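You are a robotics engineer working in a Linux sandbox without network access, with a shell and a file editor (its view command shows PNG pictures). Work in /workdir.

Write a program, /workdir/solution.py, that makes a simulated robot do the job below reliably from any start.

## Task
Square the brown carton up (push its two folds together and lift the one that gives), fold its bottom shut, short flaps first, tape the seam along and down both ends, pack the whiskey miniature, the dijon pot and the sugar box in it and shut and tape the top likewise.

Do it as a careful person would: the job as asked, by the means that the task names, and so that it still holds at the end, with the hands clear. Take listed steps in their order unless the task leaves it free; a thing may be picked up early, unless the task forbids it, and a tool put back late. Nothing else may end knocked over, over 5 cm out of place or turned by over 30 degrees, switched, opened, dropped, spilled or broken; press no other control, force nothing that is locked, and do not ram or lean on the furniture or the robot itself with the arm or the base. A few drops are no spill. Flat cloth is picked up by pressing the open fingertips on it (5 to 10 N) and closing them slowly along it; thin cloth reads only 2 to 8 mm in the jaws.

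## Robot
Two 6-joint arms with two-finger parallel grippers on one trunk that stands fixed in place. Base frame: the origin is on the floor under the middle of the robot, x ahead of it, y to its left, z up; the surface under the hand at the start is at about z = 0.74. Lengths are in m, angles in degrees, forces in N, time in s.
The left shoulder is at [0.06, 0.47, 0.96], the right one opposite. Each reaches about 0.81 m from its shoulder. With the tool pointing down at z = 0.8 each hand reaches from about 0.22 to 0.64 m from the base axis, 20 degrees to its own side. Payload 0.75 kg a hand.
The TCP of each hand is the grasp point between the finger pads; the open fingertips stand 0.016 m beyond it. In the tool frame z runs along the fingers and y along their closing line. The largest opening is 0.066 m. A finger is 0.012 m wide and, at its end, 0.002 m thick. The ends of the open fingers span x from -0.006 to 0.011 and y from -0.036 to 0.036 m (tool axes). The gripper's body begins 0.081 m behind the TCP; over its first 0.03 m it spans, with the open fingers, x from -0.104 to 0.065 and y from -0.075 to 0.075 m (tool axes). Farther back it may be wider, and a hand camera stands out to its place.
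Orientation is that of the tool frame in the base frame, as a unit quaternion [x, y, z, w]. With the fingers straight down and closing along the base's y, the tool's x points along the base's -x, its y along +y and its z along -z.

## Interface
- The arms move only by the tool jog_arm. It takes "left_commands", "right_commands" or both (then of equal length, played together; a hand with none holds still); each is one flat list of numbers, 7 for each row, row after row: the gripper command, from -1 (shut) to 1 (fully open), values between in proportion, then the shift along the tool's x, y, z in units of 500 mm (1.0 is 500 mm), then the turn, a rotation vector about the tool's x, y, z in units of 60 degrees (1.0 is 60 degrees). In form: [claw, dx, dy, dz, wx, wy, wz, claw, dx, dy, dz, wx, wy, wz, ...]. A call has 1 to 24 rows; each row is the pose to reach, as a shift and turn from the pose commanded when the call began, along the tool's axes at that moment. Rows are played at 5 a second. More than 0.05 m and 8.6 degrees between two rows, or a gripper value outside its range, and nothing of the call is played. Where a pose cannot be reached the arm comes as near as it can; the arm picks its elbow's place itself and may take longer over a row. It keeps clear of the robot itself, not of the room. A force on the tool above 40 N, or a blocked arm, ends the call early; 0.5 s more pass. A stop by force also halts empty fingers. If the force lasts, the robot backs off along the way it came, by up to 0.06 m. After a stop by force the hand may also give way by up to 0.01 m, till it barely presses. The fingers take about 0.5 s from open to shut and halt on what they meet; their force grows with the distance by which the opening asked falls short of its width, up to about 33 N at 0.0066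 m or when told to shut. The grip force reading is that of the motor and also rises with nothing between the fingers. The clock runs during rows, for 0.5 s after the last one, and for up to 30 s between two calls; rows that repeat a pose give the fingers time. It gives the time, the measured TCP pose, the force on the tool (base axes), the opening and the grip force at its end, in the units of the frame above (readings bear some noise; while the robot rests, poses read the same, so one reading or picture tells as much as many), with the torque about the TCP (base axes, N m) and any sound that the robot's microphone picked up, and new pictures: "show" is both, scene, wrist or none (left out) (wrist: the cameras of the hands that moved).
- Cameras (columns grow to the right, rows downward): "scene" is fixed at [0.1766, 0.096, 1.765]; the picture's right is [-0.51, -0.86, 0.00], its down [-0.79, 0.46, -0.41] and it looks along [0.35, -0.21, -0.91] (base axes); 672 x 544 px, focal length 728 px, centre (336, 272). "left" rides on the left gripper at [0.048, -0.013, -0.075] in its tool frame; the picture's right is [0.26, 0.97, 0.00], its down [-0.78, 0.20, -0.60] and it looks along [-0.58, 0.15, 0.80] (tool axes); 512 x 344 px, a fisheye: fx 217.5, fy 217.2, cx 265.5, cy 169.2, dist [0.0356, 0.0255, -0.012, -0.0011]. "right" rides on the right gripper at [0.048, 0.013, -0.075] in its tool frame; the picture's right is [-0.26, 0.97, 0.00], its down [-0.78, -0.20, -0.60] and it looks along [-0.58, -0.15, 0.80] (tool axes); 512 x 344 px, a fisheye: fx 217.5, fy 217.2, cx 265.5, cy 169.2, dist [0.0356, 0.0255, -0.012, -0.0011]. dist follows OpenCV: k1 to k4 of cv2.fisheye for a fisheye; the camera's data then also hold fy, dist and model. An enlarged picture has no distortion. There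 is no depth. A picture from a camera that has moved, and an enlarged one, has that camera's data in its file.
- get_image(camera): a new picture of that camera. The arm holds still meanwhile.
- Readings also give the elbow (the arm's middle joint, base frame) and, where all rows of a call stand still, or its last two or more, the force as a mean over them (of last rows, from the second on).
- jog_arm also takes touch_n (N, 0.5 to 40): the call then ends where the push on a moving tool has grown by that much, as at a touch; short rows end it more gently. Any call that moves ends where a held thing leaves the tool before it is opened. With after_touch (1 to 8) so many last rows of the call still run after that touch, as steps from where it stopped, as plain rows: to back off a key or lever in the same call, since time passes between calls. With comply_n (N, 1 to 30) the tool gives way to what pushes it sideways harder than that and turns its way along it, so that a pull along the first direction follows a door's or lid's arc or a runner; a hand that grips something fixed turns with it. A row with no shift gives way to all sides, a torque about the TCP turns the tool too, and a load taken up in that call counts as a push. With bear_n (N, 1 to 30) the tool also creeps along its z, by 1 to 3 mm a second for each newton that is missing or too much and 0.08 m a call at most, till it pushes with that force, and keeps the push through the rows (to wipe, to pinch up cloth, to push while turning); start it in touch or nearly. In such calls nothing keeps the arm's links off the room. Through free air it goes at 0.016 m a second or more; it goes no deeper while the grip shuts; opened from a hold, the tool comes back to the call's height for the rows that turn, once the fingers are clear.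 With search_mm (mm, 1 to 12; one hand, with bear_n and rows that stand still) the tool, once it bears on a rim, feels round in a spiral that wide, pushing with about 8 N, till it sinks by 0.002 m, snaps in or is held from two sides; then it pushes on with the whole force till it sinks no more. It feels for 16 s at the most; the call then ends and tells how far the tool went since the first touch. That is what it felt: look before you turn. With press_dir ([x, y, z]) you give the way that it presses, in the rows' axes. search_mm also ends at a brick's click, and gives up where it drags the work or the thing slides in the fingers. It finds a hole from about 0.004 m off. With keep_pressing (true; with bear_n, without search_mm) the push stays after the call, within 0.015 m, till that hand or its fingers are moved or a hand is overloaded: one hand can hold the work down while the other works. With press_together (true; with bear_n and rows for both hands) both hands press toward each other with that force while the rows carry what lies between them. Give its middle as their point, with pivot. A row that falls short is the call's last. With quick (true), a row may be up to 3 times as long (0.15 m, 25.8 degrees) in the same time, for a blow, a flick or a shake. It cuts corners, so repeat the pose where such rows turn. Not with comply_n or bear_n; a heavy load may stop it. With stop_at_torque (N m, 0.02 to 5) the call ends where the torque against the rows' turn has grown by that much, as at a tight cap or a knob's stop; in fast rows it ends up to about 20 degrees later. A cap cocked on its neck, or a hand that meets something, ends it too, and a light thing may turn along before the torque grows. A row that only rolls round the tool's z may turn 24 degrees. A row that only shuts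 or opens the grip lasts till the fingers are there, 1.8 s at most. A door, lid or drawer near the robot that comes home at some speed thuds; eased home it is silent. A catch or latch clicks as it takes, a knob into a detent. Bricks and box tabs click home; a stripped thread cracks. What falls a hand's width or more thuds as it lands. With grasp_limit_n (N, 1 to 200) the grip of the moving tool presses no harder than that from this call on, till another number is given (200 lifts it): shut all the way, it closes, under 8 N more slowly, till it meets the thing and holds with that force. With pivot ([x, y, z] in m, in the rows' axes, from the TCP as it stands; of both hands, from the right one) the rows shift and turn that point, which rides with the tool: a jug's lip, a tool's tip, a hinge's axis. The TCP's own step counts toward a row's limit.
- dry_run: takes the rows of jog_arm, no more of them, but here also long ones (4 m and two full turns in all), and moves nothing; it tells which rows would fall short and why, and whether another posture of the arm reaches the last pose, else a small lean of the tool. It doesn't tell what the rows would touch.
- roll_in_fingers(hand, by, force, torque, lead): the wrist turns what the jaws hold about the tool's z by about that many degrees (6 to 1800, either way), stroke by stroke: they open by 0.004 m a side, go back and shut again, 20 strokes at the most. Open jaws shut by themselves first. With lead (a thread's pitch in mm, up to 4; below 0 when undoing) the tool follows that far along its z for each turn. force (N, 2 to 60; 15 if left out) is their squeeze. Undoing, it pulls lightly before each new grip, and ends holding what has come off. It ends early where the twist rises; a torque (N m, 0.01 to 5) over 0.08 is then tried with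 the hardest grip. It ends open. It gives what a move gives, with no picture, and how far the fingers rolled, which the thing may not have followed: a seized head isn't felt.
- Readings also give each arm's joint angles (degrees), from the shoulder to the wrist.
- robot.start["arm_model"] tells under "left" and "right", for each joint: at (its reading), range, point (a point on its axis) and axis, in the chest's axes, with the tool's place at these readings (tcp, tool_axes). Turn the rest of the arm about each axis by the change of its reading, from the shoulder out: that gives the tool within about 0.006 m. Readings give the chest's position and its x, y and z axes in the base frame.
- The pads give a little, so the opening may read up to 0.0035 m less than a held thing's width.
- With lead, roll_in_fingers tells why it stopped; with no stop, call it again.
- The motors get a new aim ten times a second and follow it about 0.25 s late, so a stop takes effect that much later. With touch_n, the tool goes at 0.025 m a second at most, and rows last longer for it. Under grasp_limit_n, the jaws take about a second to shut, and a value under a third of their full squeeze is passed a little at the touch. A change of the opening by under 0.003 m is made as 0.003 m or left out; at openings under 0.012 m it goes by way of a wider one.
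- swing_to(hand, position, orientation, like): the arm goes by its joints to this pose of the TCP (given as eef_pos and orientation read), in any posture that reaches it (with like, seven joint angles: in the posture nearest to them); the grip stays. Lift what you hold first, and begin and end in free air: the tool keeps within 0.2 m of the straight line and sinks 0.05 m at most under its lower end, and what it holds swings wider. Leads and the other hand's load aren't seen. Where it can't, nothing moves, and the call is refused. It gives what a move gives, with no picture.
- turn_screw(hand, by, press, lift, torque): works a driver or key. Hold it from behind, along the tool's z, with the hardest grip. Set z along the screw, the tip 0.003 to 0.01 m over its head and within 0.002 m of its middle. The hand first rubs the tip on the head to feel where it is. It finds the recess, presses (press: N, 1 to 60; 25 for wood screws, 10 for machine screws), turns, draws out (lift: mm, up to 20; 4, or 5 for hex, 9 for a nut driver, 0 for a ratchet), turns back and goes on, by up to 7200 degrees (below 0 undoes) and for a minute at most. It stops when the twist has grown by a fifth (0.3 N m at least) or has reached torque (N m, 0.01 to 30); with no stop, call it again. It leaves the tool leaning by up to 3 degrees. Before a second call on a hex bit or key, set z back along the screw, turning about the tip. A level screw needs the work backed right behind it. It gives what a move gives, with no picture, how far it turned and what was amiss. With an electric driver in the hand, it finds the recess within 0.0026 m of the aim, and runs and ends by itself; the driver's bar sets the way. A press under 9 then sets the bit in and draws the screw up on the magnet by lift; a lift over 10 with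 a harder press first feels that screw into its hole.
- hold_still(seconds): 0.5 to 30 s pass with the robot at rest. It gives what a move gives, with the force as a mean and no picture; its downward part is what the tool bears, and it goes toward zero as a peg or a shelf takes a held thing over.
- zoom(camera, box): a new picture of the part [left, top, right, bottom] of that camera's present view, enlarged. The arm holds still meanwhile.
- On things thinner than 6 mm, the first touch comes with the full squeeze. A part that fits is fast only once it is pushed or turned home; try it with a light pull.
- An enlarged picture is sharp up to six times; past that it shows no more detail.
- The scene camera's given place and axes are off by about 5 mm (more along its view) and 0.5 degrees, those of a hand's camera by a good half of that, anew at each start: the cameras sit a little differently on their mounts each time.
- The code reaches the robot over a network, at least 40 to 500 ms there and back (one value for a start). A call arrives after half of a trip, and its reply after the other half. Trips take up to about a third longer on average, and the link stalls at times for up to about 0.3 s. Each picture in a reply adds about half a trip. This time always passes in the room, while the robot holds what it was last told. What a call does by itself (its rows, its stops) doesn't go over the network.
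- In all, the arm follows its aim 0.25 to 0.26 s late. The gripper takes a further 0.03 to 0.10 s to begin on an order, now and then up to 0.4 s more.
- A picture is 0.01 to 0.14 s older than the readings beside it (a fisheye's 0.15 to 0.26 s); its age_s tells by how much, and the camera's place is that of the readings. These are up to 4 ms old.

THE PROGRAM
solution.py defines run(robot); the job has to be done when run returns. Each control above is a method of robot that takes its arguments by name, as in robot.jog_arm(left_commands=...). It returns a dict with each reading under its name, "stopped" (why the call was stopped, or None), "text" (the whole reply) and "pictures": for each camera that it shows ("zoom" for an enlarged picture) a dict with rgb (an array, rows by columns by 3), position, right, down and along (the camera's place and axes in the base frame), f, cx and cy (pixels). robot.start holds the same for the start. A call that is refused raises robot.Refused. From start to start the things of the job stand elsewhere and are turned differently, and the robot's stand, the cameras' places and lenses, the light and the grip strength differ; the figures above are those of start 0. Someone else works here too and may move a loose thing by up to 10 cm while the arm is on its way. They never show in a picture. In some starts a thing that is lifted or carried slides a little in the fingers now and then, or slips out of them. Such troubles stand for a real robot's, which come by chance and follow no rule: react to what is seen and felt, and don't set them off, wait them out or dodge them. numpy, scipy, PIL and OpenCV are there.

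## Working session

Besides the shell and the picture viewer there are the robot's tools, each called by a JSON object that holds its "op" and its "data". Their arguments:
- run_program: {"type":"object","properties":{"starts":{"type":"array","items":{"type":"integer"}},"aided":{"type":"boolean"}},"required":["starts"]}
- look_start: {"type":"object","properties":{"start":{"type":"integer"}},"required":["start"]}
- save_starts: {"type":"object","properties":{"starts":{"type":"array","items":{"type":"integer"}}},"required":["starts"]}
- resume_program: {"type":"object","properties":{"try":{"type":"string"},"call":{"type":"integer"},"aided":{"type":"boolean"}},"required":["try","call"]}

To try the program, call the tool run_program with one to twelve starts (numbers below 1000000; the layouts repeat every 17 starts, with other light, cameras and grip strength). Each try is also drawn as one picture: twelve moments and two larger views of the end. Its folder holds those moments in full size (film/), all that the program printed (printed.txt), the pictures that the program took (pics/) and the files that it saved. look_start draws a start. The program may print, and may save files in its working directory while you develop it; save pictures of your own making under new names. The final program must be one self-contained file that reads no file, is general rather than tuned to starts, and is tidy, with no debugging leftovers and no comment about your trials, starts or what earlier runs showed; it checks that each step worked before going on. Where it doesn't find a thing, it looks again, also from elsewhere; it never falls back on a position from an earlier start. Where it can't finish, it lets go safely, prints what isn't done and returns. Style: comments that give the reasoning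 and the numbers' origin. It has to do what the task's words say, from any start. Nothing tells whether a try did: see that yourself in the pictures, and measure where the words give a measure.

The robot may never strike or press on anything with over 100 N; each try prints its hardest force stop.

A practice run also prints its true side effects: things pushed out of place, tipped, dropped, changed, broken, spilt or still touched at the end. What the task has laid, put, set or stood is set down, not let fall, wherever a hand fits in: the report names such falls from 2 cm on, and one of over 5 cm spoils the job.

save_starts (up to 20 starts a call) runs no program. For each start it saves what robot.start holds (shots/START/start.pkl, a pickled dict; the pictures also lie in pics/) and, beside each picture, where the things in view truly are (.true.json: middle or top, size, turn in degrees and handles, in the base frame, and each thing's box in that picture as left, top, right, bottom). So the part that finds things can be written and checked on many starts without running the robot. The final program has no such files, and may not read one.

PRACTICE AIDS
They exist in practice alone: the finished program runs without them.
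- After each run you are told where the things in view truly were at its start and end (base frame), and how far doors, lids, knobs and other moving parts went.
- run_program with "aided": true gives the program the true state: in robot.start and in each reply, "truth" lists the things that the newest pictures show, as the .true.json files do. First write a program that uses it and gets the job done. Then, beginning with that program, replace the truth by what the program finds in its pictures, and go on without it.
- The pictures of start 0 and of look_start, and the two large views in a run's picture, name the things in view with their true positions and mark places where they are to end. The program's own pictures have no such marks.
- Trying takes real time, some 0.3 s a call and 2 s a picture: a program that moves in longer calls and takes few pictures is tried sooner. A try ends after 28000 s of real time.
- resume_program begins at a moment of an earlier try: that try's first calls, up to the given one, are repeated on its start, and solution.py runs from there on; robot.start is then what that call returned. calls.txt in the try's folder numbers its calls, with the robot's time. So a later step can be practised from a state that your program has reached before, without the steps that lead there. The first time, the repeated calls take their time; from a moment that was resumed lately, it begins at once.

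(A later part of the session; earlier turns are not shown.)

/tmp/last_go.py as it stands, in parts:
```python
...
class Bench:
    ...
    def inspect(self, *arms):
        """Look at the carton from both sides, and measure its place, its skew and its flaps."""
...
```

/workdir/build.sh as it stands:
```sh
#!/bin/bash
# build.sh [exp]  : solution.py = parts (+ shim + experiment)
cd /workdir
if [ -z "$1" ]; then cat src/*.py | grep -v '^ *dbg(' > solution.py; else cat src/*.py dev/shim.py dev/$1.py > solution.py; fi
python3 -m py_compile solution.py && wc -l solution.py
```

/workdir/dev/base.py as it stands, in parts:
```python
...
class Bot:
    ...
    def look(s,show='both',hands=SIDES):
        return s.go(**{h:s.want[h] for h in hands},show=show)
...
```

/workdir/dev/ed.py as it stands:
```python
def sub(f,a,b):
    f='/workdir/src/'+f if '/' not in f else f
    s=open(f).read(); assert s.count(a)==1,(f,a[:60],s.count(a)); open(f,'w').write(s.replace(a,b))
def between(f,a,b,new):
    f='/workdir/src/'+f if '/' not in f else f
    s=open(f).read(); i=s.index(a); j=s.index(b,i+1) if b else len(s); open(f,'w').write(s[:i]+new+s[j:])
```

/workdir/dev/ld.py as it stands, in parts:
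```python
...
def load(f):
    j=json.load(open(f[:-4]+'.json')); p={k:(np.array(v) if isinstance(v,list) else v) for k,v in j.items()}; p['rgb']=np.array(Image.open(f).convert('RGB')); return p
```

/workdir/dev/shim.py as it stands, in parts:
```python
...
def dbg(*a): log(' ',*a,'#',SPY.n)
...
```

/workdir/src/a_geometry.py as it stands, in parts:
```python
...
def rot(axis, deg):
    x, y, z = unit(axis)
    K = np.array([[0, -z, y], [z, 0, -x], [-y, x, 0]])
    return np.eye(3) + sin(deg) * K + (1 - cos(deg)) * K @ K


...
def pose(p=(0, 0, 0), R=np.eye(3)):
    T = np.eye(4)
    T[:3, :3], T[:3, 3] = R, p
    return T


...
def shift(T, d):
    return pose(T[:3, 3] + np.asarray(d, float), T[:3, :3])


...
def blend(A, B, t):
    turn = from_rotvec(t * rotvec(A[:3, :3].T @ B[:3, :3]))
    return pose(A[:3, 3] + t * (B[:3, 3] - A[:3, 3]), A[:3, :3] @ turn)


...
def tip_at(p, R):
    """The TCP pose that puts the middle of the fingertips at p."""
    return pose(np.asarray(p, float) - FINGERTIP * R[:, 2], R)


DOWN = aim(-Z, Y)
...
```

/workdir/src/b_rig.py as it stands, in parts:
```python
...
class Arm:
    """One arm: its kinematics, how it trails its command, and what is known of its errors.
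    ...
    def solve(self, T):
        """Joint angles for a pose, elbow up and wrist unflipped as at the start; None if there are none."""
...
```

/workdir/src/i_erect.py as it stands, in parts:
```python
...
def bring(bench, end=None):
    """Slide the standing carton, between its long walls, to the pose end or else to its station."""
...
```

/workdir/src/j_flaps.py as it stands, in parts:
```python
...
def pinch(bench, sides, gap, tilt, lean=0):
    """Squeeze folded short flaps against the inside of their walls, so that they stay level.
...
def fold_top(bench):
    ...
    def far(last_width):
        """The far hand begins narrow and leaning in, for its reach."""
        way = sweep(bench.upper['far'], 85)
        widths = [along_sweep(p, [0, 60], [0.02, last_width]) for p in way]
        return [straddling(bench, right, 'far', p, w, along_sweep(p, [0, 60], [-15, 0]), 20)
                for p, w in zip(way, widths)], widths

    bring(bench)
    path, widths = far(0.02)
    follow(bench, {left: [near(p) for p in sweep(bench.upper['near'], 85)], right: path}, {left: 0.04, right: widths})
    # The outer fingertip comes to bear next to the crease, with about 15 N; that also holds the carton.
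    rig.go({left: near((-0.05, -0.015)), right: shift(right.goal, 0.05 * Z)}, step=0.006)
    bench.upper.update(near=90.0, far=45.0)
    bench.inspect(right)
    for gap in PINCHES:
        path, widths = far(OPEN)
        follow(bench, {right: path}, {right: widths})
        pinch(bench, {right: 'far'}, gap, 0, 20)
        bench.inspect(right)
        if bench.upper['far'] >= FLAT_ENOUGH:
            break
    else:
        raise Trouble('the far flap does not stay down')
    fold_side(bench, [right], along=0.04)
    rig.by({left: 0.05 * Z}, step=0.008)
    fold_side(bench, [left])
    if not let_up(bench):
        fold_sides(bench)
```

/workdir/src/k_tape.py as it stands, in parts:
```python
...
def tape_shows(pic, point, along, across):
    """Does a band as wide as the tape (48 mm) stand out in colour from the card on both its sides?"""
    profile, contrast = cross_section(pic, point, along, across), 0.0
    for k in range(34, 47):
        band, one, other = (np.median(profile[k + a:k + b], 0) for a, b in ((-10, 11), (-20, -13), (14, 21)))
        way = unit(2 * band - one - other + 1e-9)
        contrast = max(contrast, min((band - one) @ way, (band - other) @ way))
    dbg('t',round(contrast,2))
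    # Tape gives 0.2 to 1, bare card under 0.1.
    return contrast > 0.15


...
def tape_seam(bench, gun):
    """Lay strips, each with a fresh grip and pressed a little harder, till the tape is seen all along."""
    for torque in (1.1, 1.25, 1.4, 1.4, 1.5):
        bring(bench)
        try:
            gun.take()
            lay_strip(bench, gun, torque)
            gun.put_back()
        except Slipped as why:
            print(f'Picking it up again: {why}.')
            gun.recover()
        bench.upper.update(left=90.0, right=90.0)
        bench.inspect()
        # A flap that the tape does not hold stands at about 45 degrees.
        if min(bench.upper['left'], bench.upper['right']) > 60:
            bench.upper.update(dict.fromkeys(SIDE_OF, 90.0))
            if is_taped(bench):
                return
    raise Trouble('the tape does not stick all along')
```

```bash
cd /workdir && python3 - <<'E'
import sys; sys.path.insert(0,'dev')
from ed import *
sub('k_tape.py',"""    # Tape gives 0.2 to 1, bare card under 0.1.
    return contrast > 0.15""","""    # Tape gives 0.18 or more even in the shade, bare card 0.06 at most.
    return contrast > 0.11""")
sub('j_flaps.py',"""    bring(bench)
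    path, widths = far(0.02)
""","""    def look():
        \"\"\"The left hand hides its long flap, which has not been touched and so keeps its angle.\"\"\"
        angle = bench.upper['left']
        bench.inspect(right)
        bench.upper['left'] = angle

    bring(bench)
    path, widths = far(0.02)
""")
sub('j_flaps.py',"""    bench.upper.update(near=90.0, far=45.0)
    bench.inspect(right)
""","""    bench.upper.update(near=90.0, far=45.0)
    look()
""")
sub('j_flaps.py',"""        pinch(bench, {right: 'far'}, gap, 0, 20)
        bench.inspect(right)
""","""        pinch(bench, {right: 'far'}, gap, 0, 20)
        look()
""")
E
./build.sh go; cat src/c_fit.py src/d_things.py
```

```text
2376 solution.py


# ---------------------------------------------------------------------------
# Fitting wire models to the edges in a picture
# ---------------------------------------------------------------------------

class Edges:
    """How far each pixel is from an edge, for each of twelve edge directions."""

    BINS = 12

    def __init__(self, pic, mask=None):
        rgb = pic['rgb'].astype(np.float32)
        # Logarithms make a step count the same in sun and shade.
        img = np.log(rgb + 20)
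        self.rows, self.cols = rgb.shape[:2]
        near = True if mask is None else cv2.dilate(mask.astype(np.uint8), np.ones((7, 7), np.uint8)) > 0
        v, u = np.mgrid[-10:11, -10:11].astype(np.float32)
        strength = []
        for i in range(self.BINS):
            c, s = cos(180 * i / self.BINS), sin(180 * i / self.BINS)
            across, along = u * c + v * s, v * c - u * s
            # A long, narrow derivative: straight edges add up, grain and corrugation do not.
            kernel = across * np.exp(-across**2 / 2.4 - along**2 / 28)
            step = cv2.filter2D(img, -1, kernel / np.abs(kernel).sum() * 2)
            strength.append(np.sqrt((step**2).mean(2)))
        strongest = np.max(strength, 0)
        self.dist = np.empty((2, self.BINS, self.rows, self.cols), np.float32)
        for i, g in enumerate(strength):
            c, s = cos(180 * i / self.BINS), sin(180 * i / self.BINS)
            ridge = near & (g > 0.8 * strongest)
            for sign in (1, -1):
                move = np.float32([[1, 0, sign * c], [0, 1, sign * s]])
                ridge &= g >= cv2.warpAffine(g, move, (self.cols, self.rows))
            for k, least in enumerate((0.05, 0.14)):  # faint and clear steps in brightness
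                free = (~(ridge & (g > least))).astype(np.uint8)
                self.dist[k, i] = cv2.distanceTransform(free, cv2.DIST_L2, 3)

    def support(self, pixels, tangents, blur):
        """0 to 1 for each point: does an edge of its direction pass within about blur pixels?"""
        normal = np.degrees(np.arctan2(tangents[:, 0], -tangents[:, 1]))
        i = np.round(normal * self.BINS / 180).astype(int) % self.BINS
        u = np.clip(np.round(pixels[..., 0]), 0, self.cols - 1).astype(int)
        v = np.clip(np.round(pixels[..., 1]), 0, self.rows - 1).astype(int)
        d = np.minimum(self.dist[:, i, v, u], 200)
        return np.exp(-0.5 * (d / blur)**2).mean(0)


def wire(edges, model, x):
    """Pixels and directions of the model points that can be seen, and which these are."""
    pic, points, tangents, seen = model(x, True)
    pixels = project(pic, points)
    seen = seen & in_view(pic, pixels)
    return pixels[seen], (project(pic, points + 0.001 * tangents) - pixels)[seen], seen


def match(edges, model, x, blur=1.6):
    """The share of the model's outline that lies on edges."""
    pixels, tangents, _ = wire(edges, model, x)
    return float(edges.support(pixels, tangents, blur).mean()) if len(pixels) >= 8 else 0.0


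def slopes(model, x, spread, seen):
    """How the seen points' pixels move as each free number grows by its spread."""
    def pixels(y):
        pic, points, _, _ = model(y, False)
        return project(pic, points[seen])

    here = pixels(x)
    return np.array([(pixels(x + 0.05 * spread * (np.arange(len(x)) == j)) - here) / 0.05
                     for j in np.flatnonzero(spread)])


def doubt(edges, model, x, spread):
    """Covariance of a fit, from the points that lie on edges.

    Neighbours on an edge err together, so each counts as good to 2.5 pixels only.
    """
    pixels, tangents, seen = wire(edges, model, x)
    across = tangents[:, ::-1] * [1, -1] / np.maximum(np.linalg.norm(tangents, axis=1), 1e-9)[:, None]
    J = (slopes(model, x, spread, seen) * across).sum(2) * edges.support(pixels, tangents, 1.6) / 2.5
    free = np.flatnonzero(spread)
    cov = np.zeros((len(x), len(x)))
    cov[np.ix_(free, free)] = np.linalg.inv(J @ J.T + 0.04 * np.eye(len(J))) * np.outer(spread[free], spread[free])
    return cov


def fit(edges, model, start, spread, blur=10.0, tries=2):
    """The model's numbers that lay its outline best on the edges, and the match.

    model(x, hide) gives the camera, points on its edges, their directions and
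    which are seen. The search draws many candidates about the estimate, keeps
    the best and narrows down, while the edges count from ever nearer.
    """
    start, spread = np.asarray(start, float), np.asarray(spread, float)
    free = np.flatnonzero(spread)
    random = np.random.default_rng(0)
    best = (-1.0, 0.0, start)
    for attempt in range(tries):
        mean, cov = np.zeros(len(free)), np.eye(len(free))
        x = start.copy()
        for step, width in enumerate(np.geomspace(blur / (1 + attempt), 1.2, 18)):
            pixels, tangents, seen = wire(edges, model, x)
            if len(pixels) < 8:
                break
            draws = random.multivariate_normal(np.zeros(len(free)), cov, 1200 if step < 3 else 400)
            draws[0] = 0
            places = pixels + np.tensordot(draws, slopes(model, x, spread, seen), 1)
            score = edges.support(places, tangents, width).mean(1) - 0.004 * ((mean + draws)**2).sum(1)
            elite = draws[np.argsort(-score)[:30]]
            mean = mean + elite.mean(0)
            cov = 0.6 * np.atleast_2d(np.cov(elite.T)) + 0.4 * cov
            x[free] = start[free] + mean * spread[free]
        quality = match(edges, model, x)
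        best = max(best, (quality - 0.004 * mean @ mean, quality, x), key=lambda b: b[0])
    return best[2], best[1]


# ---------------------------------------------------------------------------
# The carton. Its frame lies in the middle of the four walls, x along the long
# walls, z toward the end that is being worked on.
# ---------------------------------------------------------------------------

CARD = 0.0035                 # thickness
LONG, SHORT = 0.1018, 0.0718  # from the middle to the middle of the end and side walls
HINGE_LONG, HINGE_SHORT = 0.0505, 0.0465  # from the middle to the flaps' creases
FLAP = 0.071
FOLD = 0.17                   # from the middle of the flat carton to either fold
SIDE_OF = {'far': X, 'near': -X, 'left': Y, 'right': -Y}


def panels(skew, upper, lower):
    """Walls and flaps as (middle, hinge direction, direction away from it, half sizes, skipped edges).

    upper and lower hold the flaps' angles in the order of SIDE_OF: 0 is in line
    with the wall, 90 is shut.
    """
    across = np.array([sin(skew), cos(skew), 0])
    out = []
    for i, side in enumerate(SIDE_OF.values()):
        if i < 2:
            middle, u, half, hinge = side * LONG, across, 0.07, HINGE_SHORT
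        else:
            middle, u, half, hinge = side[1] * SHORT * across, X, 0.1, HINGE_LONG
        normal = np.cross(u, Z)
        normal *= np.sign(normal @ side)
        # A crease shows as an edge only once it is well bent.
        out.append((middle, u, Z, half, hinge, (abs(lower[i]) < 25, abs(upper[i]) < 25)))
        for end, angle in ((Z, upper[i]), (-Z, lower[i])):
            v = cos(angle) * end - sin(angle) * normal
            out.append((middle + hinge * end + v * FLAP / 2, u, v, half - 0.003, FLAP / 2, (True, False)))
    return out


def flat_panels():
    """The same for the flat carton: x along its creases, y toward the left fold, z up from the board."""
    out = []
    for y, z, half, hinge in ((0.10, 0.008, 0.07, HINGE_SHORT), (-0.07, 0.011, 0.1, HINGE_LONG),
                              (0.07, 0.002, 0.1, HINGE_LONG), (-0.10, 0.004, 0.07, HINGE_SHORT)):
        # The short walls slope from the lower layer to the upper one.
        middle, u = np.array([0, y, z]), rot(X, -2 * (half < 0.1)) @ Y
        out.append((middle, u, X, half, hinge, (True, True)))
        out += [(middle + end * (hinge + FLAP / 2), u, end, half - 0.003, FLAP / 2, (True, False)) for end in (X, -X)]
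    return out


def _panel_samples():
    """Points on the rim of a unit panel: (u, v, face), the edge's direction and its outward normal."""
    rows = []
    for face in (-1, 1):
        for s in (-1, 1):
            rows += [(t, s, face, 1, 0, 0, s) for t in np.linspace(-0.92, 0.92, 14)]
            rows += [(s, t, face, 0, 1, s, 0) for t in np.linspace(-0.85, 0.85, 7)]
    return np.array(rows, float)


RIM = _panel_samples()


def carton_wire(T, plates, eye=None):
    """Points on the carton's edges, their directions and, given an eye, which it can see."""
    middle, u, v, hu, hv, skip = (np.array(column) for column in zip(*plates))
    n = np.cross(u, v)
    axes = np.stack([u, v, n], 1)
    size = np.stack([hu, hv, np.full(len(hu), CARD / 2)], 1)
    points = middle[:, None] + (RIM[None, :, :3] * size[:, None]) @ axes
    tangents = RIM[:, 3:5] @ axes[:, :2]
    seen = None
    if eye is not None:
        eye = put(inv(T), eye)
        sight = eye - points
        face = (sight * n[:, None]).sum(2) * RIM[:, 2] > 0
        rim = (sight * (RIM[:, 5:7] @ axes[:, :2])).sum(2) > 0
        seen = (face | rim) & ~(skip[:, :1] & (RIM[:, 6] < 0)) & ~(skip[:, 1:] & (RIM[:, 6] > 0))
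        for k in range(len(plates)):
            p, e = (points - middle[k]) @ axes[k].T, axes[k] @ (eye - middle[k])
            t = p[..., 2] / np.where(np.abs(p[..., 2] - e[2]) < 1e-9, 1e-9, p[..., 2] - e[2])
            hit = p + t[..., None] * (e - p)
            hidden = (t > 0) & (t < 1) & (np.abs(hit[..., 0]) < hu[k] + 0.002) & (np.abs(hit[..., 1]) < hv[k] + 0.002)
            hidden[k] = False
            seen &= ~hidden
        seen = seen.ravel()
    return put(T, points.reshape(-1, 3)), tangents.reshape(-1, 3) @ T[:3, :3].T, seen


# ---------------------------------------------------------------------------
# The other things, as upright cylinders (middle, radius, half height) and
# blocks (middle, half sizes), with sizes taken from their pictures
# ---------------------------------------------------------------------------

TABLE, BOARD = 0.74, 0.752  # heights of their tops
BOARD_HALF = (0.185, 0.42)

# mark and grip: how far over its middle the coloured part is, and where the fingers take it
Good = namedtuple('Good', 'colour mark grip size parts')
GOODS = {
    'whiskey miniature': Good('amber', 0.005, 0.005, (0.04, 0.04, 0.08),
                              [((0, 0, -0.013), 0.0195, 0.026), ((0, 0, 0.034), 0.0095, 0.006)]),
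    'dijon pot': Good('green', 0.028, 0.018, (0.052, 0.052, 0.066),
                      [((0, 0, -0.006), 0.025, 0.026), ((0, 0, 0.027), 0.0258, 0.006)]),
    'sugar box': Good('red', 0.0, 0.02, (0.056, 0.04, 0.078), [((0, 0, 0), (0.028, 0.02, 0.039))]),
}

# The tape gun as it lies: origin in the roller's middle, x from the handle toward it, z up.
HUB = np.array([-0.1045, 0.06, 0.0])
HANDLE = np.array([-0.23, 0.033, 0.0])
GUN = [(HUB, 0.054, 0.024), (HUB, 0.0375, 0.025), ((0, 0, 0), 0.011, 0.026), (HANDLE, (0.061, 0.0105, 0.015))]
GUN_HALF_WIDTH = 0.029


def solid_wire(T, parts, eye, hide):
    """Like carton_wire, for a thing made of cylinders and blocks."""
    eye = put(inv(T), eye)
    points, tangents = [], []
    for middle, *size in parts:
        if len(size) == 2:
            radius, half = size
            a = np.arange(0, 360, 360 / int(12 + 900 * radius))
            ring = np.column_stack([cos(a), sin(a), 0 * a])
            for end in (-half, half):
                points.append(middle + radius * ring + end * Z)
                tangents.append(np.cross(Z, ring))
            # Its flanks are outlined where the line of sight grazes them.
            toward = (eye - middle) * [1, 1, 0]
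            if norm(toward) > 0:
                graze = np.degrees(np.arccos(min(1.0, radius / norm(toward))))
                heights = np.outer(np.linspace(-0.9, 0.9, int(2 + 300 * half)) * half, Z)
                for turn in (graze, -graze):
                    points.append(middle + rot(Z, turn) @ unit(toward) * radius + heights)
                    tangents.append(np.tile(Z, (len(heights), 1)))
        else:
            half = np.array(size[0])
            for k in range(3):
                run = np.outer(np.linspace(-0.9, 0.9, int(2 + 300 * half[k])), np.eye(3)[k])
                for corner in ((0, 1, 1), (0, 1, -1), (0, -1, 1), (0, -1, -1)):
                    points.append(middle + (run + np.roll(corner, k)) * half)
                    tangents.append(np.tile(np.eye(3)[k], (len(run), 1)))
    points, tangents, seen = np.vstack(points), np.vstack(tangents), None
    if hide:
        sight = (eye - points) / np.linalg.norm(eye - points, axis=1)[:, None]
        probes = points + np.geomspace(0.002, 0.09, 12)[:, None, None] * sight
        # Edges that point at the eye are too short in the picture to count.
        seen = np.abs((sight * tangents).sum(1)) < 0.93
        for middle, *size in parts:
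            d = np.abs(probes - middle) + 0.0003
            if len(size) == 2:
                seen &= ~((np.hypot(d[..., 0], d[..., 1]) < size[0]) & (d[..., 2] < size[1])).any(0)
            else:
                seen &= ~(d < size[0]).all(2).any(0)
    return put(T, points), tangents @ T[:3, :3].T, seen
```

{"op": "run_program", "data": {"starts": [14,16,6,4,3,0], "aided": true}}

```text
start 14: the program crashed; ended at 1335 s after 790 calls; force stops 0; side effects: parcel gun is still touched; picture: runs/119_start14/film.png
truly, at the start (base frame, m): brown carton middle [0.36, -0.263, 0.754], turned -85.0 degrees; whiskey miniature middle [0.314, -0.007, 0.792], turned 22.0 degrees; brown carton inside top [0.316, -0.267, 0.825], turned -85.0 degrees; dijon pot middle [0.338, 0.137, 0.778], turned -74.0 degrees; sugar box middle [0.49, -0.057, 0.791], turned -41.0 degrees; brown carton back wall middle [0.373, -0.402, 0.763], turned to 178.0 degrees (shut 90.0, open 0.0); grey packing board middle [0.349, -0.31, 0.746], turned -89.0 degrees; brown carton back bottom flap middle [0.287, -0.41, 0.763], turned to 0.0 degrees (shut 90.0, open 0.0); brown carton left wall middle [0.357, -0.233, 0.76], turned to 2.0 degrees (shut 90.0, open 0.0); brown carton front bottom flap middle [0.274, -0.271, 0.754], turned to 0.0 degrees (shut 90.0, open 0.0); brown carton left bottom flap middle [0.275, -0.241, 0.76], turned to 0.0 degrees (shut 90.0, open 0.0); brown carton back top flap middle [0.459, -0.394, 0.763], turned to 0.0 degrees (shut 90.0, open 0.0); brown carton left top flap middle [0.439, -0.225, 0.76], turned to 0.0 degrees (shut 90.0, open 0.0); brown carton front top flap middle [0.446, -0.255, 0.754], turned to 0.0 degrees (shut 90.0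, open 0.0); carton leaflet middle [0.661, -0.306, 0.873], turned -92.0 degrees; red tape gun middle [0.352, -0.625, 0.781], turned 1.0 degrees
truly, at the end (base frame, m): brown carton middle [0.365, -0.118, 0.804], turned -174.0 degrees; brown carton right top flap middle [0.289, -0.052, 0.851], turned to 90.0 degrees (shut 90.0, open 0.0); brown carton back top flap middle [0.348, -0.011, 0.855], turned to 90.4 degrees (shut 90.0, open 0.0); brown carton right wall middle [0.254, -0.057, 0.804], turned to 87.3 degrees (shut 90.0, open 0.0); red tape gun middle [0.424, -0.034, 1.012], turned -9.0 degrees; brown carton front top flap middle [0.362, -0.082, 0.855], turned to 90.1 degrees (shut 90.0, open 0.0); brown carton back wall middle [0.345, 0.025, 0.804], turned to 92.7 degrees (shut 90.0, open 0.0); brown carton left top flap middle [0.421, -0.041, 0.85], turned to 92.1 degrees (shut 90.0, open 0.0); brown carton left wall middle [0.456, -0.036, 0.804], turned to 87.3 degrees (shut 90.0, open 0.0); grey packing board middle [0.349, -0.31, 0.746], turned -89.0 degrees; carton leaflet middle [0.661, -0.306, 0.873], turned -92.0 degrees
truly, parts that move: brown carton back wall turns from 90 (shut) to 0 (open) degrees: 178 at the start, 45 to 178 on the way, 92.7 at the end; brown carton back bottom flap turns from 90 (shut) to 0 (open) degrees: 0 at the start, 0 to 90.4 on the way, 90 at the end; brown carton left wall turns from 90 (shut) to 0 (open) degrees: 2 at the start, 2 to 135 on the way, 87.3 at the end; brown carton front bottom flap turns from 90 (shut) to 0 (open) degrees: 0 at the start, -0.1 to 90.5 on the way, 90 at the end; brown carton left bottom flap turns from 90 (shut) to 0 (open) degrees: 0 at the start, 0 to 163.4 on the way, 90.4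 at the end; brown carton back top flap turns from 90 (shut) to 0 (open) degrees: 0 at the start, -107.5 to 90.4 on the way, 90.4 at the end; brown carton left top flap turns from 90 (shut) to 0 (open) degrees: 0 at the start, -0.1 to 166.3 on the way, 92.1 at the end; brown carton front top flap turns from 90 (shut) to 0 (open) degrees: 0 at the start, -107.9 to 90.4 on the way, 90.1 at the end
D0#78 D1#180 D2#262 D3#285 D4#308 D5#333 D6#351 D7#443 D8#469 D9#507 D10#655 D11#740 Trouble with taping the top: the left hand cannot reach [0.34 0.06 0.91].
Traceback (most recent call last):
  File "solution.py", line 2214, in attempt
    step()
    ~~~~^^
  File "solution.py", line 2205, in <lambda>
    ('taping the top', lambda: tape_seam(bench, self.gun)),
                               ~~~~~~~~~^^^^^^^^^^^^^^^^^
  File "solution.py", line 2170, in tape_seam
    lay_strip(bench, gun, torque)
    ~~~~~~~~~^^^^^^^^^^^^^^^^^^^^
  File "solution.py", line 2116, in lay_strip
    hold_aside(bench, top)
    ~~~~~~~~~~^^^^^^^^^^^^
  File "solution.py", line 2087, in hold_aside
    rig.go({left: [shift(left.goal, 0.1 * Y + 0.02 * Z), shift(at(0.05), 0.04 * Y), at(0.03)]})
    ~~~~~~^^^^^^^^^^^^^^^^^^^^^^^^^^^^^^^^^^^^^^^^^^^^^^^^^^^^^^^^^^^^^^^^^^^^^^^^^^^^^^^^^^^^^
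  File "solution.py", line 378, in go
    rows = self.rows(paths, jaws or {}, step, turn, rest)
  File "solution.py", line 361, in rows
    new = {arm: arm.row(blend(path[i], path[i + 1], t), np.interp(t, [0, 1], widths[arm][i:i + 2]),
                ~~~~~~~^^^^^^^^^^^^^^^^^^^^^^^^^^^^^^^^^^^^^^^^^^^^^^^^^^^^^^^^^^^^^^^^^^^^^^^^^^^^
  File "solution.py", line 323, in row
    raise Trouble(f'the {self.name} hand cannot reach {goal[:3, 3].round(2)}')
<run_path>.Trouble: the left hand cannot reach [0.34 0.06 0.91]

During handling of the above exception, another exception occurred:

Traceback (most recent call last):
  File "solution.py", line 2376, in run
    drive(robot)
    ~~~~~^^^^^^^
  File "solution.py", line 2330, in drive
    if not JOB.attempt(name,step): peek(); return False
           ~~~~~~~~~~~^^^^^^^^^^^
  File "solution.py", line 2219, in attempt
    self.let_go()
    ~~~~~~~~~~~^^
  File "solution.py", line 2236, in let_go
    for tidy in [self.gun.put_back] * self.gun.is_raised() + [set_down, back_off, bench.rest]:
                ~~~~~~~~~~~~~~~~~~~~^~~~~~~~~~~~~~~~~~~~~~
TypeError: can't multiply sequence by non-int of type 'numpy.bool'

start 16: the program crashed; ended at 1439 s after 769 calls; force stops 0; side effects: parcel gun is still touched; picture: runs/119_start16/film.png
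truly, at the start (base frame, m): brown carton middle [0.322, -0.195, 0.754], turned -90.0 degrees; whiskey miniature middle [0.315, 0.219, 0.759], turned 180.0 degrees; brown carton inside top [0.277, -0.195, 0.825], turned -90.0 degrees; dijon pot middle [0.239, -0.009, 0.785], turned 82.0 degrees; sugar box middle [0.479, -0.018, 0.791], turned -65.0 degrees; brown carton back top flap middle [0.408, -0.335, 0.763], turned to 0.0 degrees (shut 90.0, open 0.0); brown carton left wall middle [0.322, -0.165, 0.76], turned to 2.0 degrees (shut 90.0, open 0.0); brown carton left top flap middle [0.404, -0.165, 0.76], turned to 0.0 degrees (shut 90.0, open 0.0); brown carton back wall middle [0.322, -0.335, 0.763], turned to 178.0 degrees (shut 90.0, open 0.0); brown carton left bottom flap middle [0.24, -0.165, 0.76], turned to 0.0 degrees (shut 90.0, open 0.0); brown carton front top flap middle [0.408, -0.195, 0.754], turned to 0.0 degrees (shut 90.0, open 0.0); grey packing board middle [0.347, -0.265, 0.746], turned -90.0 degrees; brown carton front bottom flap middle [0.236, -0.195, 0.754], turned to 0.0 degrees (shut 90.0, open 0.0); carton leaflet middle [0.675, -0.221, 0.873], turned -97.0 degrees; brown carton back bottom flap middle [0.236, -0.335, 0.763], turned to 0.0 degrees (shut 90.0, open 0.0); red tape gun middle [0.346, -0.58, 0.781], turned 0.0 degrees
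truly, at the end (base frame, m): brown carton middle [0.38, -0.121, 0.804], turned -174.0 degrees; brown carton right top flap middle [0.303, -0.056, 0.851], turned to 90.0 degrees (shut 90.0, open 0.0); brown carton back top flap middle [0.362, -0.015, 0.855], turned to 90.3 degrees (shut 90.0, open 0.0); red tape gun middle [0.437, -0.041, 1.013], turned 15.0 degrees; brown carton right wall middle [0.268, -0.061, 0.804], turned to 87.3 degrees (shut 90.0, open 0.0); brown carton front top flap middle [0.376, -0.086, 0.855], turned to 90.4 degrees (shut 90.0, open 0.0); brown carton back wall middle [0.358, 0.021, 0.804], turned to 92.7 degrees (shut 90.0, open 0.0); grey packing board middle [0.347, -0.265, 0.746], turned -90.0 degrees; carton leaflet middle [0.675, -0.221, 0.873], turned -97.0 degrees
truly, parts that move: brown carton back top flap turns from 90 (shut) to 0 (open) degrees: 0 at the start, -110.4 to 90.4 on the way, 90.3 at the end; brown carton left wall turns from 90 (shut) to 0 (open) degrees: 2 at the start, 2 to 135 on the way, 87.3 at the end; brown carton left top flap turns from 90 (shut) to 0 (open) degrees: 0 at the start, 0 to 162.8 on the way, 92.1 at the end; brown carton back wall turns from 90 (shut) to 0 (open) degrees: 178 at the start, 45 to 178 on the way, 92.7 at the end; brown carton left bottom flap turns from 90 (shut) to 0 (open) degrees: 0 at the start, 0 to 160.7 on the way, 89.8 at the end; brown carton front top flap turns from 90 (shut) to 0 (open) degrees: 0 at the start, -109.9 to 90.4 on the way, 90.4 at the end; brown carton front bottom flap turns from 90 (shut) to 0 (open) degrees: 0 at the start, -0.5 to 90.4 on the way, 90 at the end; brown carton back bottom flap turns from 90 (shut) to 0 (open) degrees: 0 at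 the start, 0 to 90.4 on the way, 90 at the end
D0#74 D1#178 D2#253 D3#279 D4#303 D5#323 D6#340 D7#430 D8#457 D9#498 D10#638 D11#725 Trouble with taping the top: the left hand cannot reach [0.36 0.05 0.91].
Traceback (most recent call last):
  File "solution.py", line 2214, in attempt
    step()
    ~~~~^^
  File "solution.py", line 2205, in <lambda>
    ('taping the top', lambda: tape_seam(bench, self.gun)),
                               ~~~~~~~~~^^^^^^^^^^^^^^^^^
  File "solution.py", line 2170, in tape_seam
    lay_strip(bench, gun, torque)
    ~~~~~~~~~^^^^^^^^^^^^^^^^^^^^
  File "solution.py", line 2116, in lay_strip
    hold_aside(bench, top)
    ~~~~~~~~~~^^^^^^^^^^^^
  File "solution.py", line 2087, in hold_aside
    rig.go({left: [shift(left.goal, 0.1 * Y + 0.02 * Z), shift(at(0.05), 0.04 * Y), at(0.03)]})
    ~~~~~~^^^^^^^^^^^^^^^^^^^^^^^^^^^^^^^^^^^^^^^^^^^^^^^^^^^^^^^^^^^^^^^^^^^^^^^^^^^^^^^^^^^^^
  File "solution.py", line 378, in go
    rows = self.rows(paths, jaws or {}, step, turn, rest)
  File "solution.py", line 361, in rows
    new = {arm: arm.row(blend(path[i], path[i + 1], t), np.interp(t, [0, 1], widths[arm][i:i + 2]),
                ~~~~~~~^^^^^^^^^^^^^^^^^^^^^^^^^^^^^^^^^^^^^^^^^^^^^^^^^^^^^^^^^^^^^^^^^^^^^^^^^^^^
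  File "solution.py", line 323, in row
    raise Trouble(f'the {self.name} hand cannot reach {goal[:3, 3].round(2)}')
<run_path>.Trouble: the left hand cannot reach [0.36 0.05 0.91]

During handling of the above exception, another exception occurred:

Traceback (most recent call last):
  File "solution.py", line 2376, in run
    drive(robot)
    ~~~~~^^^^^^^
  File "solution.py", line 2330, in drive
    if not JOB.attempt(name,step): peek(); return False
           ~~~~~~~~~~~^^^^^^^^^^^
  File "solution.py", line 2219, in attempt
    self.let_go()
    ~~~~~~~~~~~^^
  File "solution.py", line 2236, in let_go
    for tidy in [self.gun.put_back] * self.gun.is_raised() + [set_down, back_off, bench.rest]:
                ~~~~~~~~~~~~~~~~~~~~^~~~~~~~~~~~~~~~~~~~~~
TypeError: can't multiply sequence by non-int of type 'numpy.bool'

start 6: the program crashed; ended at 1357 s after 816 calls; force stops 0; side effects: parcel gun is still touched; picture: runs/119_start6/film.png
truly, at the start (base frame, m): brown carton middle [0.403, -0.232, 0.754], turned -91.0 degrees; whiskey miniature middle [0.273, -0.007, 0.792], turned -127.0 degrees; brown carton inside top [0.358, -0.231, 0.825], turned -91.0 degrees; dijon pot middle [0.397, 0.154, 0.785], turned 68.0 degrees; sugar box middle [0.425, -0.04, 0.791], turned 97.0 degrees; brown carton back wall middle [0.4, -0.372, 0.763], turned to 178.0 degrees (shut 90.0, open 0.0); brown carton back top flap middle [0.487, -0.373, 0.763], turned to 0.0 degrees (shut 90.0, open 0.0); brown carton back bottom flap middle [0.314, -0.37, 0.763], turned to 0.0 degrees (shut 90.0, open 0.0); brown carton left wall middle [0.403, -0.202, 0.76], turned to 2.0 degrees (shut 90.0, open 0.0); grey packing board middle [0.352, -0.238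, 0.746], turned -91.0 degrees; brown carton front top flap middle [0.489, -0.233, 0.754], turned to 0.0 degrees (shut 90.0, open 0.0); brown carton front bottom flap middle [0.316, -0.23, 0.754], turned to 0.0 degrees (shut 90.0, open 0.0); brown carton left top flap middle [0.486, -0.203, 0.76], turned to 0.0 degrees (shut 90.0, open 0.0); brown carton left bottom flap middle [0.321, -0.2, 0.76], turned to 0.0 degrees (shut 90.0, open 0.0); carton leaflet middle [0.657, -0.265, 0.873], turned -90.0 degrees; red tape gun middle [0.346, -0.553, 0.781], turned -1.0 degrees
truly, at the end (base frame, m): brown carton middle [0.376, -0.127, 0.804], turned -175.0 degrees; brown carton right top flap middle [0.3, -0.06, 0.851], turned to 90.0 degrees (shut 90.0, open 0.0); brown carton back top flap middle [0.36, -0.02, 0.855], turned to 90.3 degrees (shut 90.0, open 0.0); brown carton right wall middle [0.265, -0.065, 0.804], turned to 87.3 degrees (shut 90.0, open 0.0); brown carton front top flap middle [0.373, -0.091, 0.855], turned to 90.4 degrees (shut 90.0, open 0.0); red tape gun middle [0.431, -0.053, 1.012], turned 56.0 degrees; brown carton back wall middle [0.357, 0.016, 0.804], turned to 92.7 degrees (shut 90.0, open 0.0); brown carton left top flap middle [0.432, -0.051, 0.849], turned to 92.9 degrees (shut 90.0, open 0.0); grey packing board middle [0.352, -0.238, 0.746], turned -91.0 degrees; carton leaflet middle [0.657, -0.265, 0.873], turned -90.0 degrees
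truly, parts that move: brown carton back wall turns from 90 (shut) to 0 (open) degrees: 178 at the start, 45 to 178 on the way, 92.7 at the end; brown carton back top flap turns from 90 (shut) to 0 (open) degrees: 0 at the start, -109.4 to 90.4 on the way, 90.3 at the end; brown carton back bottom flap turns from 90 (shut) to 0 (open) degrees: 0 at the start, 0 to 90.5 on the way, 90 at the end; brown carton left wall turns from 90 (shut) to 0 (open) degrees: 2 at the start, 2 to 135 on the way, 87.3 at the end; brown carton front top flap turns from 90 (shut) to 0 (open) degrees: 0 at the start, -112 to 90.4 on the way, 90.4 at the end; brown carton front bottom flap turns from 90 (shut) to 0 (open) degrees: 0 at the start, -0.2 to 90.5 on the way, 90 at the end; brown carton left top flap turns from 90 (shut) to 0 (open) degrees: 0 at the start, -0.5 to 164.5 on the way, 92.9 at the end; brown carton left bottom flap turns from 90 (shut) to 0 (open) degrees: 0 at the start, 0 to 163.9 on the way, 90.4 at the end
D0#80 D1#177 D2#256 D3#278 D4#303 D5#326 D6#348 D7#441 D8#463 D9#499 [stop] 546 D10#684 D11#769 Trouble with taping the top: the left hand cannot reach [0.35 0.05 0.91].
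Traceback (most recent call last):
  File "solution.py", line 2214, in attempt
    step()
    ~~~~^^
  File "solution.py", line 2205, in <lambda>
    ('taping the top', lambda: tape_seam(bench, self.gun)),
                               ~~~~~~~~~^^^^^^^^^^^^^^^^^
  File "solution.py", line 2170, in tape_seam
    lay_strip(bench, gun, torque)
    ~~~~~~~~~^^^^^^^^^^^^^^^^^^^^
  File "solution.py", line 2116, in lay_strip
    hold_aside(bench, top)
    ~~~~~~~~~~^^^^^^^^^^^^
  File "solution.py", line 2087, in hold_aside
    rig.go({left: [shift(left.goal, 0.1 * Y + 0.02 * Z), shift(at(0.05), 0.04 * Y), at(0.03)]})
    ~~~~~~^^^^^^^^^^^^^^^^^^^^^^^^^^^^^^^^^^^^^^^^^^^^^^^^^^^^^^^^^^^^^^^^^^^^^^^^^^^^^^^^^^^^^
  File "solution.py", line 378, in go
    rows = self.rows(paths, jaws or {}, step, turn, rest)
  File "solution.py", line 361, in rows
    new = {arm: arm.row(blend(path[i], path[i + 1], t), np.interp(t, [0, 1], widths[arm][i:i + 2]),
                ~~~~~~~^^^^^^^^^^^^^^^^^^^^^^^^^^^^^^^^^^^^^^^^^^^^^^^^^^^^^^^^^^^^^^^^^^^^^^^^^^^^
  File "solution.py", line 323, in row
    raise Trouble(f'the {self.name} hand cannot reach {goal[:3, 3].round(2)}')
<run_path>.Trouble: the left hand cannot reach [0.35 0.05 0.91]

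During handling of the above exception, another exception occurred:

Traceback (most recent call last):
  File "solution.py", line 2376, in run
    drive(robot)
    ~~~~~^^^^^^^
  File "solution.py", line 2330, in drive
    if not JOB.attempt(name,step): peek(); return False
           ~~~~~~~~~~~^^^^^^^^^^^
  File "solution.py", line 2219, in attempt
    self.let_go()
    ~~~~~~~~~~~^^
  File "solution.py", line 2236, in let_go
    for tidy in [self.gun.put_back] * self.gun.is_raised() + [set_down, back_off, bench.rest]:
                ~~~~~~~~~~~~~~~~~~~~^~~~~~~~~~~~~~~~~~~~~~
TypeError: can't multiply sequence by non-int of type 'numpy.bool'

start 4: the program ran to its end; ended at 1640 s after 865 calls; force stops 0; side effects: none; picture: runs/119_start4/film.png
truly, at the start (base frame, m): whiskey miniature middle [0.306, 0.244, 0.792], turned 132.0 degrees; brown carton inside top [0.385, -0.072, 0.825], turned -88.0 degrees; dijon pot middle [0.391, 0.164, 0.785], turned -27.0 degrees; sugar box middle [0.478, 0.257, 0.791], turned -148.0 degrees; brown carton left bottom flap middle [0.346, -0.043, 0.76], turned to 0.0 degrees (shut 90.0, open 0.0); brown carton front bottom flap middle [0.343, -0.073, 0.754], turned to 0.0 degrees (shut 90.0, open 0.0); brown carton back bottom flap middle [0.349, -0.213, 0.763], turned to 0.0 degrees (shut 90.0, open 0.0); grey packing board middle [0.397, -0.115, 0.746], turned -90.0 degrees; brown carton left wall middle [0.429, -0.04, 0.76], turned to 2.0 degrees (shut 90.0, open 0.0); brown carton back wall middle [0.435, -0.21, 0.763], turned to 178.0 degrees (shut 90.0, open 0.0); brown carton left top flap middle [0.511, -0.037, 0.76], turned to 0.0 degrees (shut 90.0, open 0.0); brown carton front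 top flap middle [0.516, -0.067, 0.754], turned to 0.0 degrees (shut 90.0, open 0.0); brown carton back top flap middle [0.521, -0.207, 0.763], turned to 0.0 degrees (shut 90.0, open 0.0); red tape gun middle [0.396, -0.43, 0.781], turned 0.0 degrees; carton leaflet middle [0.726, -0.091, 0.873], turned -96.0 degrees
truly, at the end (base frame, m): brown carton middle [0.408, -0.14, 0.804], turned 179.0 degrees
truly, parts that move: brown carton left bottom flap turns from 90 (shut) to 0 (open) degrees: 0 at the start, 0 to 161.5 on the way, 89.7 at the end; brown carton front bottom flap turns from 90 (shut) to 0 (open) degrees: 0 at the start, -0.7 to 90.4 on the way, 90 at the end; brown carton back bottom flap turns from 90 (shut) to 0 (open) degrees: 0 at the start, 0 to 90.4 on the way, 90 at the end; brown carton left wall turns from 90 (shut) to 0 (open) degrees: 2 at the start, 2 to 135 on the way, 87.4 at the end; brown carton back wall turns from 90 (shut) to 0 (open) degrees: 178 at the start, 45 to 178 on the way, 92.6 at the end; brown carton left top flap turns from 90 (shut) to 0 (open) degrees: 0 at the start, -0.7 to 164.5 on the way, 92.3 at the end; brown carton front top flap turns from 90 (shut) to 0 (open) degrees: 0 at the start, -108.8 to 90.4 on the way, 90.2 at the end; brown carton back top flap turns from 90 (shut) to 0 (open) degrees: 0 at the start, -106.3 to 90.4 on the way, 90.2 at the end
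D0#80 D1#185 D2#273 D3#298 D4#322 D5#347 D6#369 D7#459 D8#486 D9#530 D10#683 D11#771 D12#857 D13#865

start 3: the program ran to its end; ended at 1499 s after 817 calls; force stops 0; side effects: none; picture: runs/119_start3/film.png
truly, at the start (base frame, m): brown carton middle [0.431, -0.094, 0.754], turned -90.0 degrees; whiskey miniature middle [0.369, 0.152, 0.792], turned 74.0 degrees; brown carton inside top [0.386, -0.095, 0.825], turned -90.0 degrees; dijon pot middle [0.506, 0.079, 0.785], turned -57.0 degrees; sugar box middle [0.588, 0.176, 0.791], turned -79.0 degrees; brown carton back bottom flap middle [0.345, -0.235, 0.763], turned to 0.0 degrees (shut 90.0, open 0.0); brown carton back wall middle [0.431, -0.234, 0.763], turned to 178.0 degrees (shut 90.0, open 0.0); brown carton front bottom flap middle [0.344, -0.095, 0.754], turned to 0.0 degrees (shut 90.0, open 0.0); grey packing board middle [0.456, -0.164, 0.746], turned -90.0 degrees; brown carton left bottom flap middle [0.348, -0.065, 0.76], turned to 0.0 degrees (shut 90.0, open 0.0); brown carton back top flap middle [0.518, -0.234, 0.763], turned to 0.0 degrees (shut 90.0, open 0.0); brown carton left wall middle [0.431, -0.064, 0.76], turned to 2.0 degrees (shut 90.0, open 0.0); brown carton front top flap middle [0.517, -0.094, 0.754], turned to 0.0 degrees (shut 90.0, open 0.0); brown carton left top flap middle [0.513, -0.064, 0.76], turned to 0.0 degrees (shut 90.0, open 0.0); red tape gun middle [0.456, -0.479, 0.781], turned 0.0 degrees; carton leaflet middle [0.772, -0.138, 0.873], turned -89.0 degrees
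truly, at the end (base frame, m): brown carton middle [0.419, -0.137, 0.804], turned 178.0 degrees
truly, parts that move: brown carton back bottom flap turns from 90 (shut) to 0 (open) degrees: 0 at the start, 0 to 90.5 on the way, 90 at the end; brown carton back wall turns from 90 (shut) to 0 (open) degrees: 178 at the start, 45 to 178 on the way, 92.7 at the end; brown carton front bottom flap turns from 90 (shut) to 0 (open) degrees: 0 at the start, -0.6 to 90.4 on the way, 90 at the end; brown carton left bottom flap turns from 90 (shut) to 0 (open) degrees: 0 at the start, 0 to 164 on the way, 89.7 at the end; brown carton back top flap turns from 90 (shut) to 0 (open) degrees: 0 at the start, -107 to 90.4 on the way, 90.2 at the end; brown carton left wall turns from 90 (shut) to 0 (open) degrees: 2 at the start, 2 to 135 on the way, 87.3 at the end; brown carton front top flap turns from 90 (shut) to 0 (open) degrees: 0 at the start, -107.5 to 90.4 on the way, 90.2 at the end; brown carton left top flap turns from 90 (shut) to 0 (open) degrees: 0 at the start, 0 to 168.7 on the way, 90.6 at the end
D0#67 D1#173 D2#258 D3#281 D4#307 D5#327 D6#347 D7#436 D8#460 D9#500 D10#645 D11#728 D12#811 D13#817

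start 0: the program ran to its end; ended at 1460 s after 859 calls; force stops 0; side effects: none; picture: runs/119_start0/film.png
truly, at the start (base frame, m): brown carton middle [0.475, -0.152, 0.754], turned -89.0 degrees; whiskey miniature middle [0.468, 0.252, 0.759], turned 3.0 degrees; brown carton inside top [0.431, -0.153, 0.825], turned -89.0 degrees; dijon pot middle [0.45, 0.055, 0.785], turned -140.0 degrees; sugar box middle [0.632, 0.076, 0.791], turned 144.0 degrees; brown carton left bottom flap middle [0.392, -0.124, 0.76], turned to 0.0 degrees (shut 90.0, open 0.0); brown carton front bottom flap middle [0.389, -0.154, 0.754], turned to 0.0 degrees (shut 90.0, open 0.0); brown carton back bottom flap middle [0.392, -0.294, 0.763], turned to 0.0 degrees (shut 90.0, open 0.0); brown carton left wall middle [0.474, -0.122, 0.76], turned to 2.0 degrees (shut 90.0, open 0.0); brown carton back wall middle [0.478, -0.292, 0.763], turned to 178.0 degrees (shut 90.0, open 0.0); grey packing board middle [0.502, -0.222, 0.746], turned -89.0 degrees; brown carton left top flap middle [0.557, -0.12, 0.76], turned to 0.0 degrees (shut 90.0, open 0.0); brown carton front top flap middle [0.561, -0.151, 0.754], turned to 0.0 degrees (shut 90.0, open 0.0)
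truly, at the end (base frame, m): brown carton middle [0.419, -0.146, 0.804], turned 176.0 degrees
truly, parts that move: brown carton left bottom flap turns from 90 (shut) to 0 (open) degrees: 0 at the start, 0 to 154.8 on the way, 89.7 at the end; brown carton front bottom flap turns from 90 (shut) to 0 (open) degrees: 0 at the start, -0.2 to 90.4 on the way, 90 at the end; brown carton back bottom flap turns from 90 (shut) to 0 (open) degrees: 0 at the start, 0 to 90.4 on the way, 90 at the end; brown carton left wall turns from 90 (shut) to 0 (open) degrees: 2 at the start, 2 to 135 on the way, 87.3 at the end; brown carton back wall turns from 90 (shut) to 0 (open) degrees: 178 at the start, 45 to 178 on the way, 92.7 at the end; brown carton left top flap turns from 90 (shut) to 0 (open) degrees: 0 at the start, -0.7 to 163.6 on the way, 89.9 at the end; brown carton front top flap turns from 90 (shut) to 0 (open) degrees: 0 at the start, -110 to 90.4 on the way, 90.2 at the end; brown carton back top flap turns from 90 (shut) to 0 (open) degrees: 0 at the start, -105.1 to 90.4 on the way, 90.2 at the end
D0#71 D1#177 D2#266 D3#286 D4#308 D5#330 D6#349 D7#433 D8#455 D9#495 D10#678 D11#767 D12#852 D13#859
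```

```bash
cd /workdir && cat dev/ld.py; cat > dev/holdmap.py <<'E'
import sys,pickle; sys.path.insert(0,'/workdir/dev')
import numpy as np
src=''.join(l for f in sorted(__import__('glob').glob('/workdir/src/*.py')) for l in open(f) if not l.strip().startswith('dbg('))
exec(src)
np.set_printoptions(precision=0,suppress=True,linewidth=170)
start=pickle.load(open('/workdir/shots/0/start.pkl','rb'))
L=Arm('left',start); print(L.low,L.high)
for x,y,yaw in ((0.355,-0.045,7),(0.367,-0.045,5),(0.4,-0.06,0),(0.427,-0.07,-4)):
  for z in (0.752+0.054+0.052,0.752+0.1215+0.052):
    top=pose([x,y,z],rot(Z,yaw))
    A=top @ tip_at([-0.065, 0, -0.018], rot(Y, -40) @ DOWN)
    at=lambda w: top @ tip_at([0.02, 0.052, w], rot(Z, -90) @ rot(Y, -54) @ DOWN)
    A=shift(A,0.04*Z)
    way=[A,shift(A,0.1*Y+0.02*Z),shift(at(0.05),0.04*Y),at(0.03),at(-0.017)]
    print(x,round(z,3))
    lo,hi=L.low.copy(),L.high.copy(); L.low=L.low-100; L.high=L.high+100
    for a,b in zip(way,way[1:]):
        print('   ',[ (lambda q: None if q is None else tuple(int(v) for v in q))(L.solve(blend(a,b,t))) for t in (0,.5,1)])
    L.low,L.high=lo,hi
E
python3 dev/holdmap.py
```

```text
import sys,glob,os,json
exec(open('/workdir/solution.py').read())
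from PIL import Image
def job(k=-1,pat='*'):
    f=sorted(glob.glob('/workdir/state/job/'+pat),key=os.path.getmtime)[k]; print(f)
    return Unpick(open(f,'rb')).load()
def load(f):
    j=json.load(open(f[:-4]+'.json')); p={k:(np.array(v) if isinstance(v,list) else v) for k,v in j.items()}; p['rgb']=np.array(Image.open(f).convert('RGB')); return p
[-175. -104.    2. -175. -105. -175.] [175.  70. 178. 175. 126. 175.]
0.355 0.858
    [(80, 46, 58, -41, 76, 97), (79, 35, 77, -42, 70, 102), (78, 25, 91, -44, 66, 105)]
    [(78, 25, 91, -44, 66, 105), (64, 12, 116, -70, 18, 89), (40, 17, 111, 82, 33, -109)]
    [(40, 17, 111, 82, 33, -109), (42, 21, 109, 84, 31, -109), (45, 24, 105, 85, 29, -109)]
    [(45, 24, 105, 85, 29, -109), (45, 27, 106, 92, 29, -117), (45, 30, 106, 98, 30, -123)]
0.355 0.925
    [(80, 43, 51, -40, 84, 90), (79, 30, 71, -40, 78, 95), (78, 20, 85, -41, 74, 97)]
    [(78, 20, 85, -41, 74, 97), (64, 5, 111, -43, 25, 61), (40, 10, 107, 66, 36, -89)]
    [(40, 10, 107, 66, 36, -89), (42, 13, 104, 67, 34, -89), (45, 17, 102, 68, 32, -89)]
    [(45, 17, 102, 68, 32, -89), (45, 19, 103, 74, 31, -96), (45, 21, 105, 80, 30, -103)]
0.367 0.858
    [(78, 45, 60, -41, 73, 96), (77, 34, 78, -43, 67, 100), (76, 24, 93, -45, 63, 103)]
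    [(76, 24, 93, -45, 63, 103), (61, 12, 116, -68, 15, 84), (38, 20, 108, 79, 36, -107)]
    [(38, 20, 108, 79, 36, -107), (41, 23, 105, 80, 34, -107), (43, 26, 102, 81, 33, -107)]
    [(43, 26, 102, 81, 33, -107), (43, 29, 102, 86, 32, -113), (43, 32, 103, 91, 32, -119)]
0.367 0.925
    [(78, 41, 53, -40, 81, 89), (77, 30, 72, -41, 75, 92), (76, 20, 87, -42, 71, 94)]
    [(76, 20, 87, -42, 71, 94), (61, 5, 110, -38, 22, 53), (38, 13, 103, 65, 40, -90)]
    [(38, 13, 103, 65, 40, -90), (41, 16, 101, 65, 37, -89), (43, 19, 98, 66, 36, -89)]
    [(43, 19, 98, 66, 36, -89), (43, 21, 100, 71, 34, -95), (43, 24, 101, 76, 33, -101)]
0.4 0.858
    [(75, 46, 58, -41, 69, 89), (74, 35, 77, -43, 62, 93), (72, 25, 91, -46, 58, 96)]
    [(72, 25, 91, -46, 58, 96), (56, 16, 109, -43, 9, 52), (36, 28, 94, 70, 43, -101)]
    [(36, 28, 94, 70, 43, -101), (38, 30, 91, 70, 42, -101), (40, 34, 88, 70, 40, -99)]
    [(40, 34, 88, 70, 40, -99), (40, 36, 88, 74, 40, -104), (40, 39, 89, 77, 39, -109)]
0.4 0.925
    [(75, 43, 51, -39, 77, 81), (74, 31, 71, -40, 70, 85), (72, 21, 85, -42, 66, 87)]
    [(72, 21, 85, -42, 66, 87), (56, 10, 104, -19, 19, 27), (36, 22, 89, 60, 48, -88)]
    [(36, 22, 89, 60, 48, -88), (38, 25, 87, 60, 46, -87), (40, 28, 84, 60, 45, -86)]
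    [(40, 28, 84, 60, 45, -86), (40, 29, 86, 64, 43, -91), (40, 32, 87, 67, 42, -95)]
0.427 0.858
    [(72, 47, 57, -41, 65, 83), (71, 36, 75, -43, 58, 87), (68, 26, 89, -46, 53, 90)]
    [(68, 26, 89, -46, 53, 90), (51, 20, 104, -1, 8, 5), (34, 34, 82, 64, 50, -97)]
    [(34, 34, 82, 64, 50, -97), (36, 37, 78, 64, 49, -96), (38, 41, 74, 63, 48, -94)]
    [(38, 41, 74, 63, 48, -94), (38, 43, 75, 66, 47, -98), (38, 45, 75, 68, 45, -101)]
0.427 0.925
    [(72, 44, 49, -38, 73, 75), (71, 31, 69, -40, 66, 79), (68, 22, 83, -41, 61, 81)]
    [(68, 22, 83, -41, 61, 81), (51, 14, 98, 0, 19, 4), (34, 29, 77, 57, 55, -86)]
    [(34, 29, 77, 57, 55, -86), (36, 32, 74, 57, 54, -85), (38, 35, 70, 57, 52, -83)]
    [(38, 35, 70, 57, 52, -83), (38, 37, 72, 59, 51, -87), (38, 39, 74, 61, 49, -91)]
```

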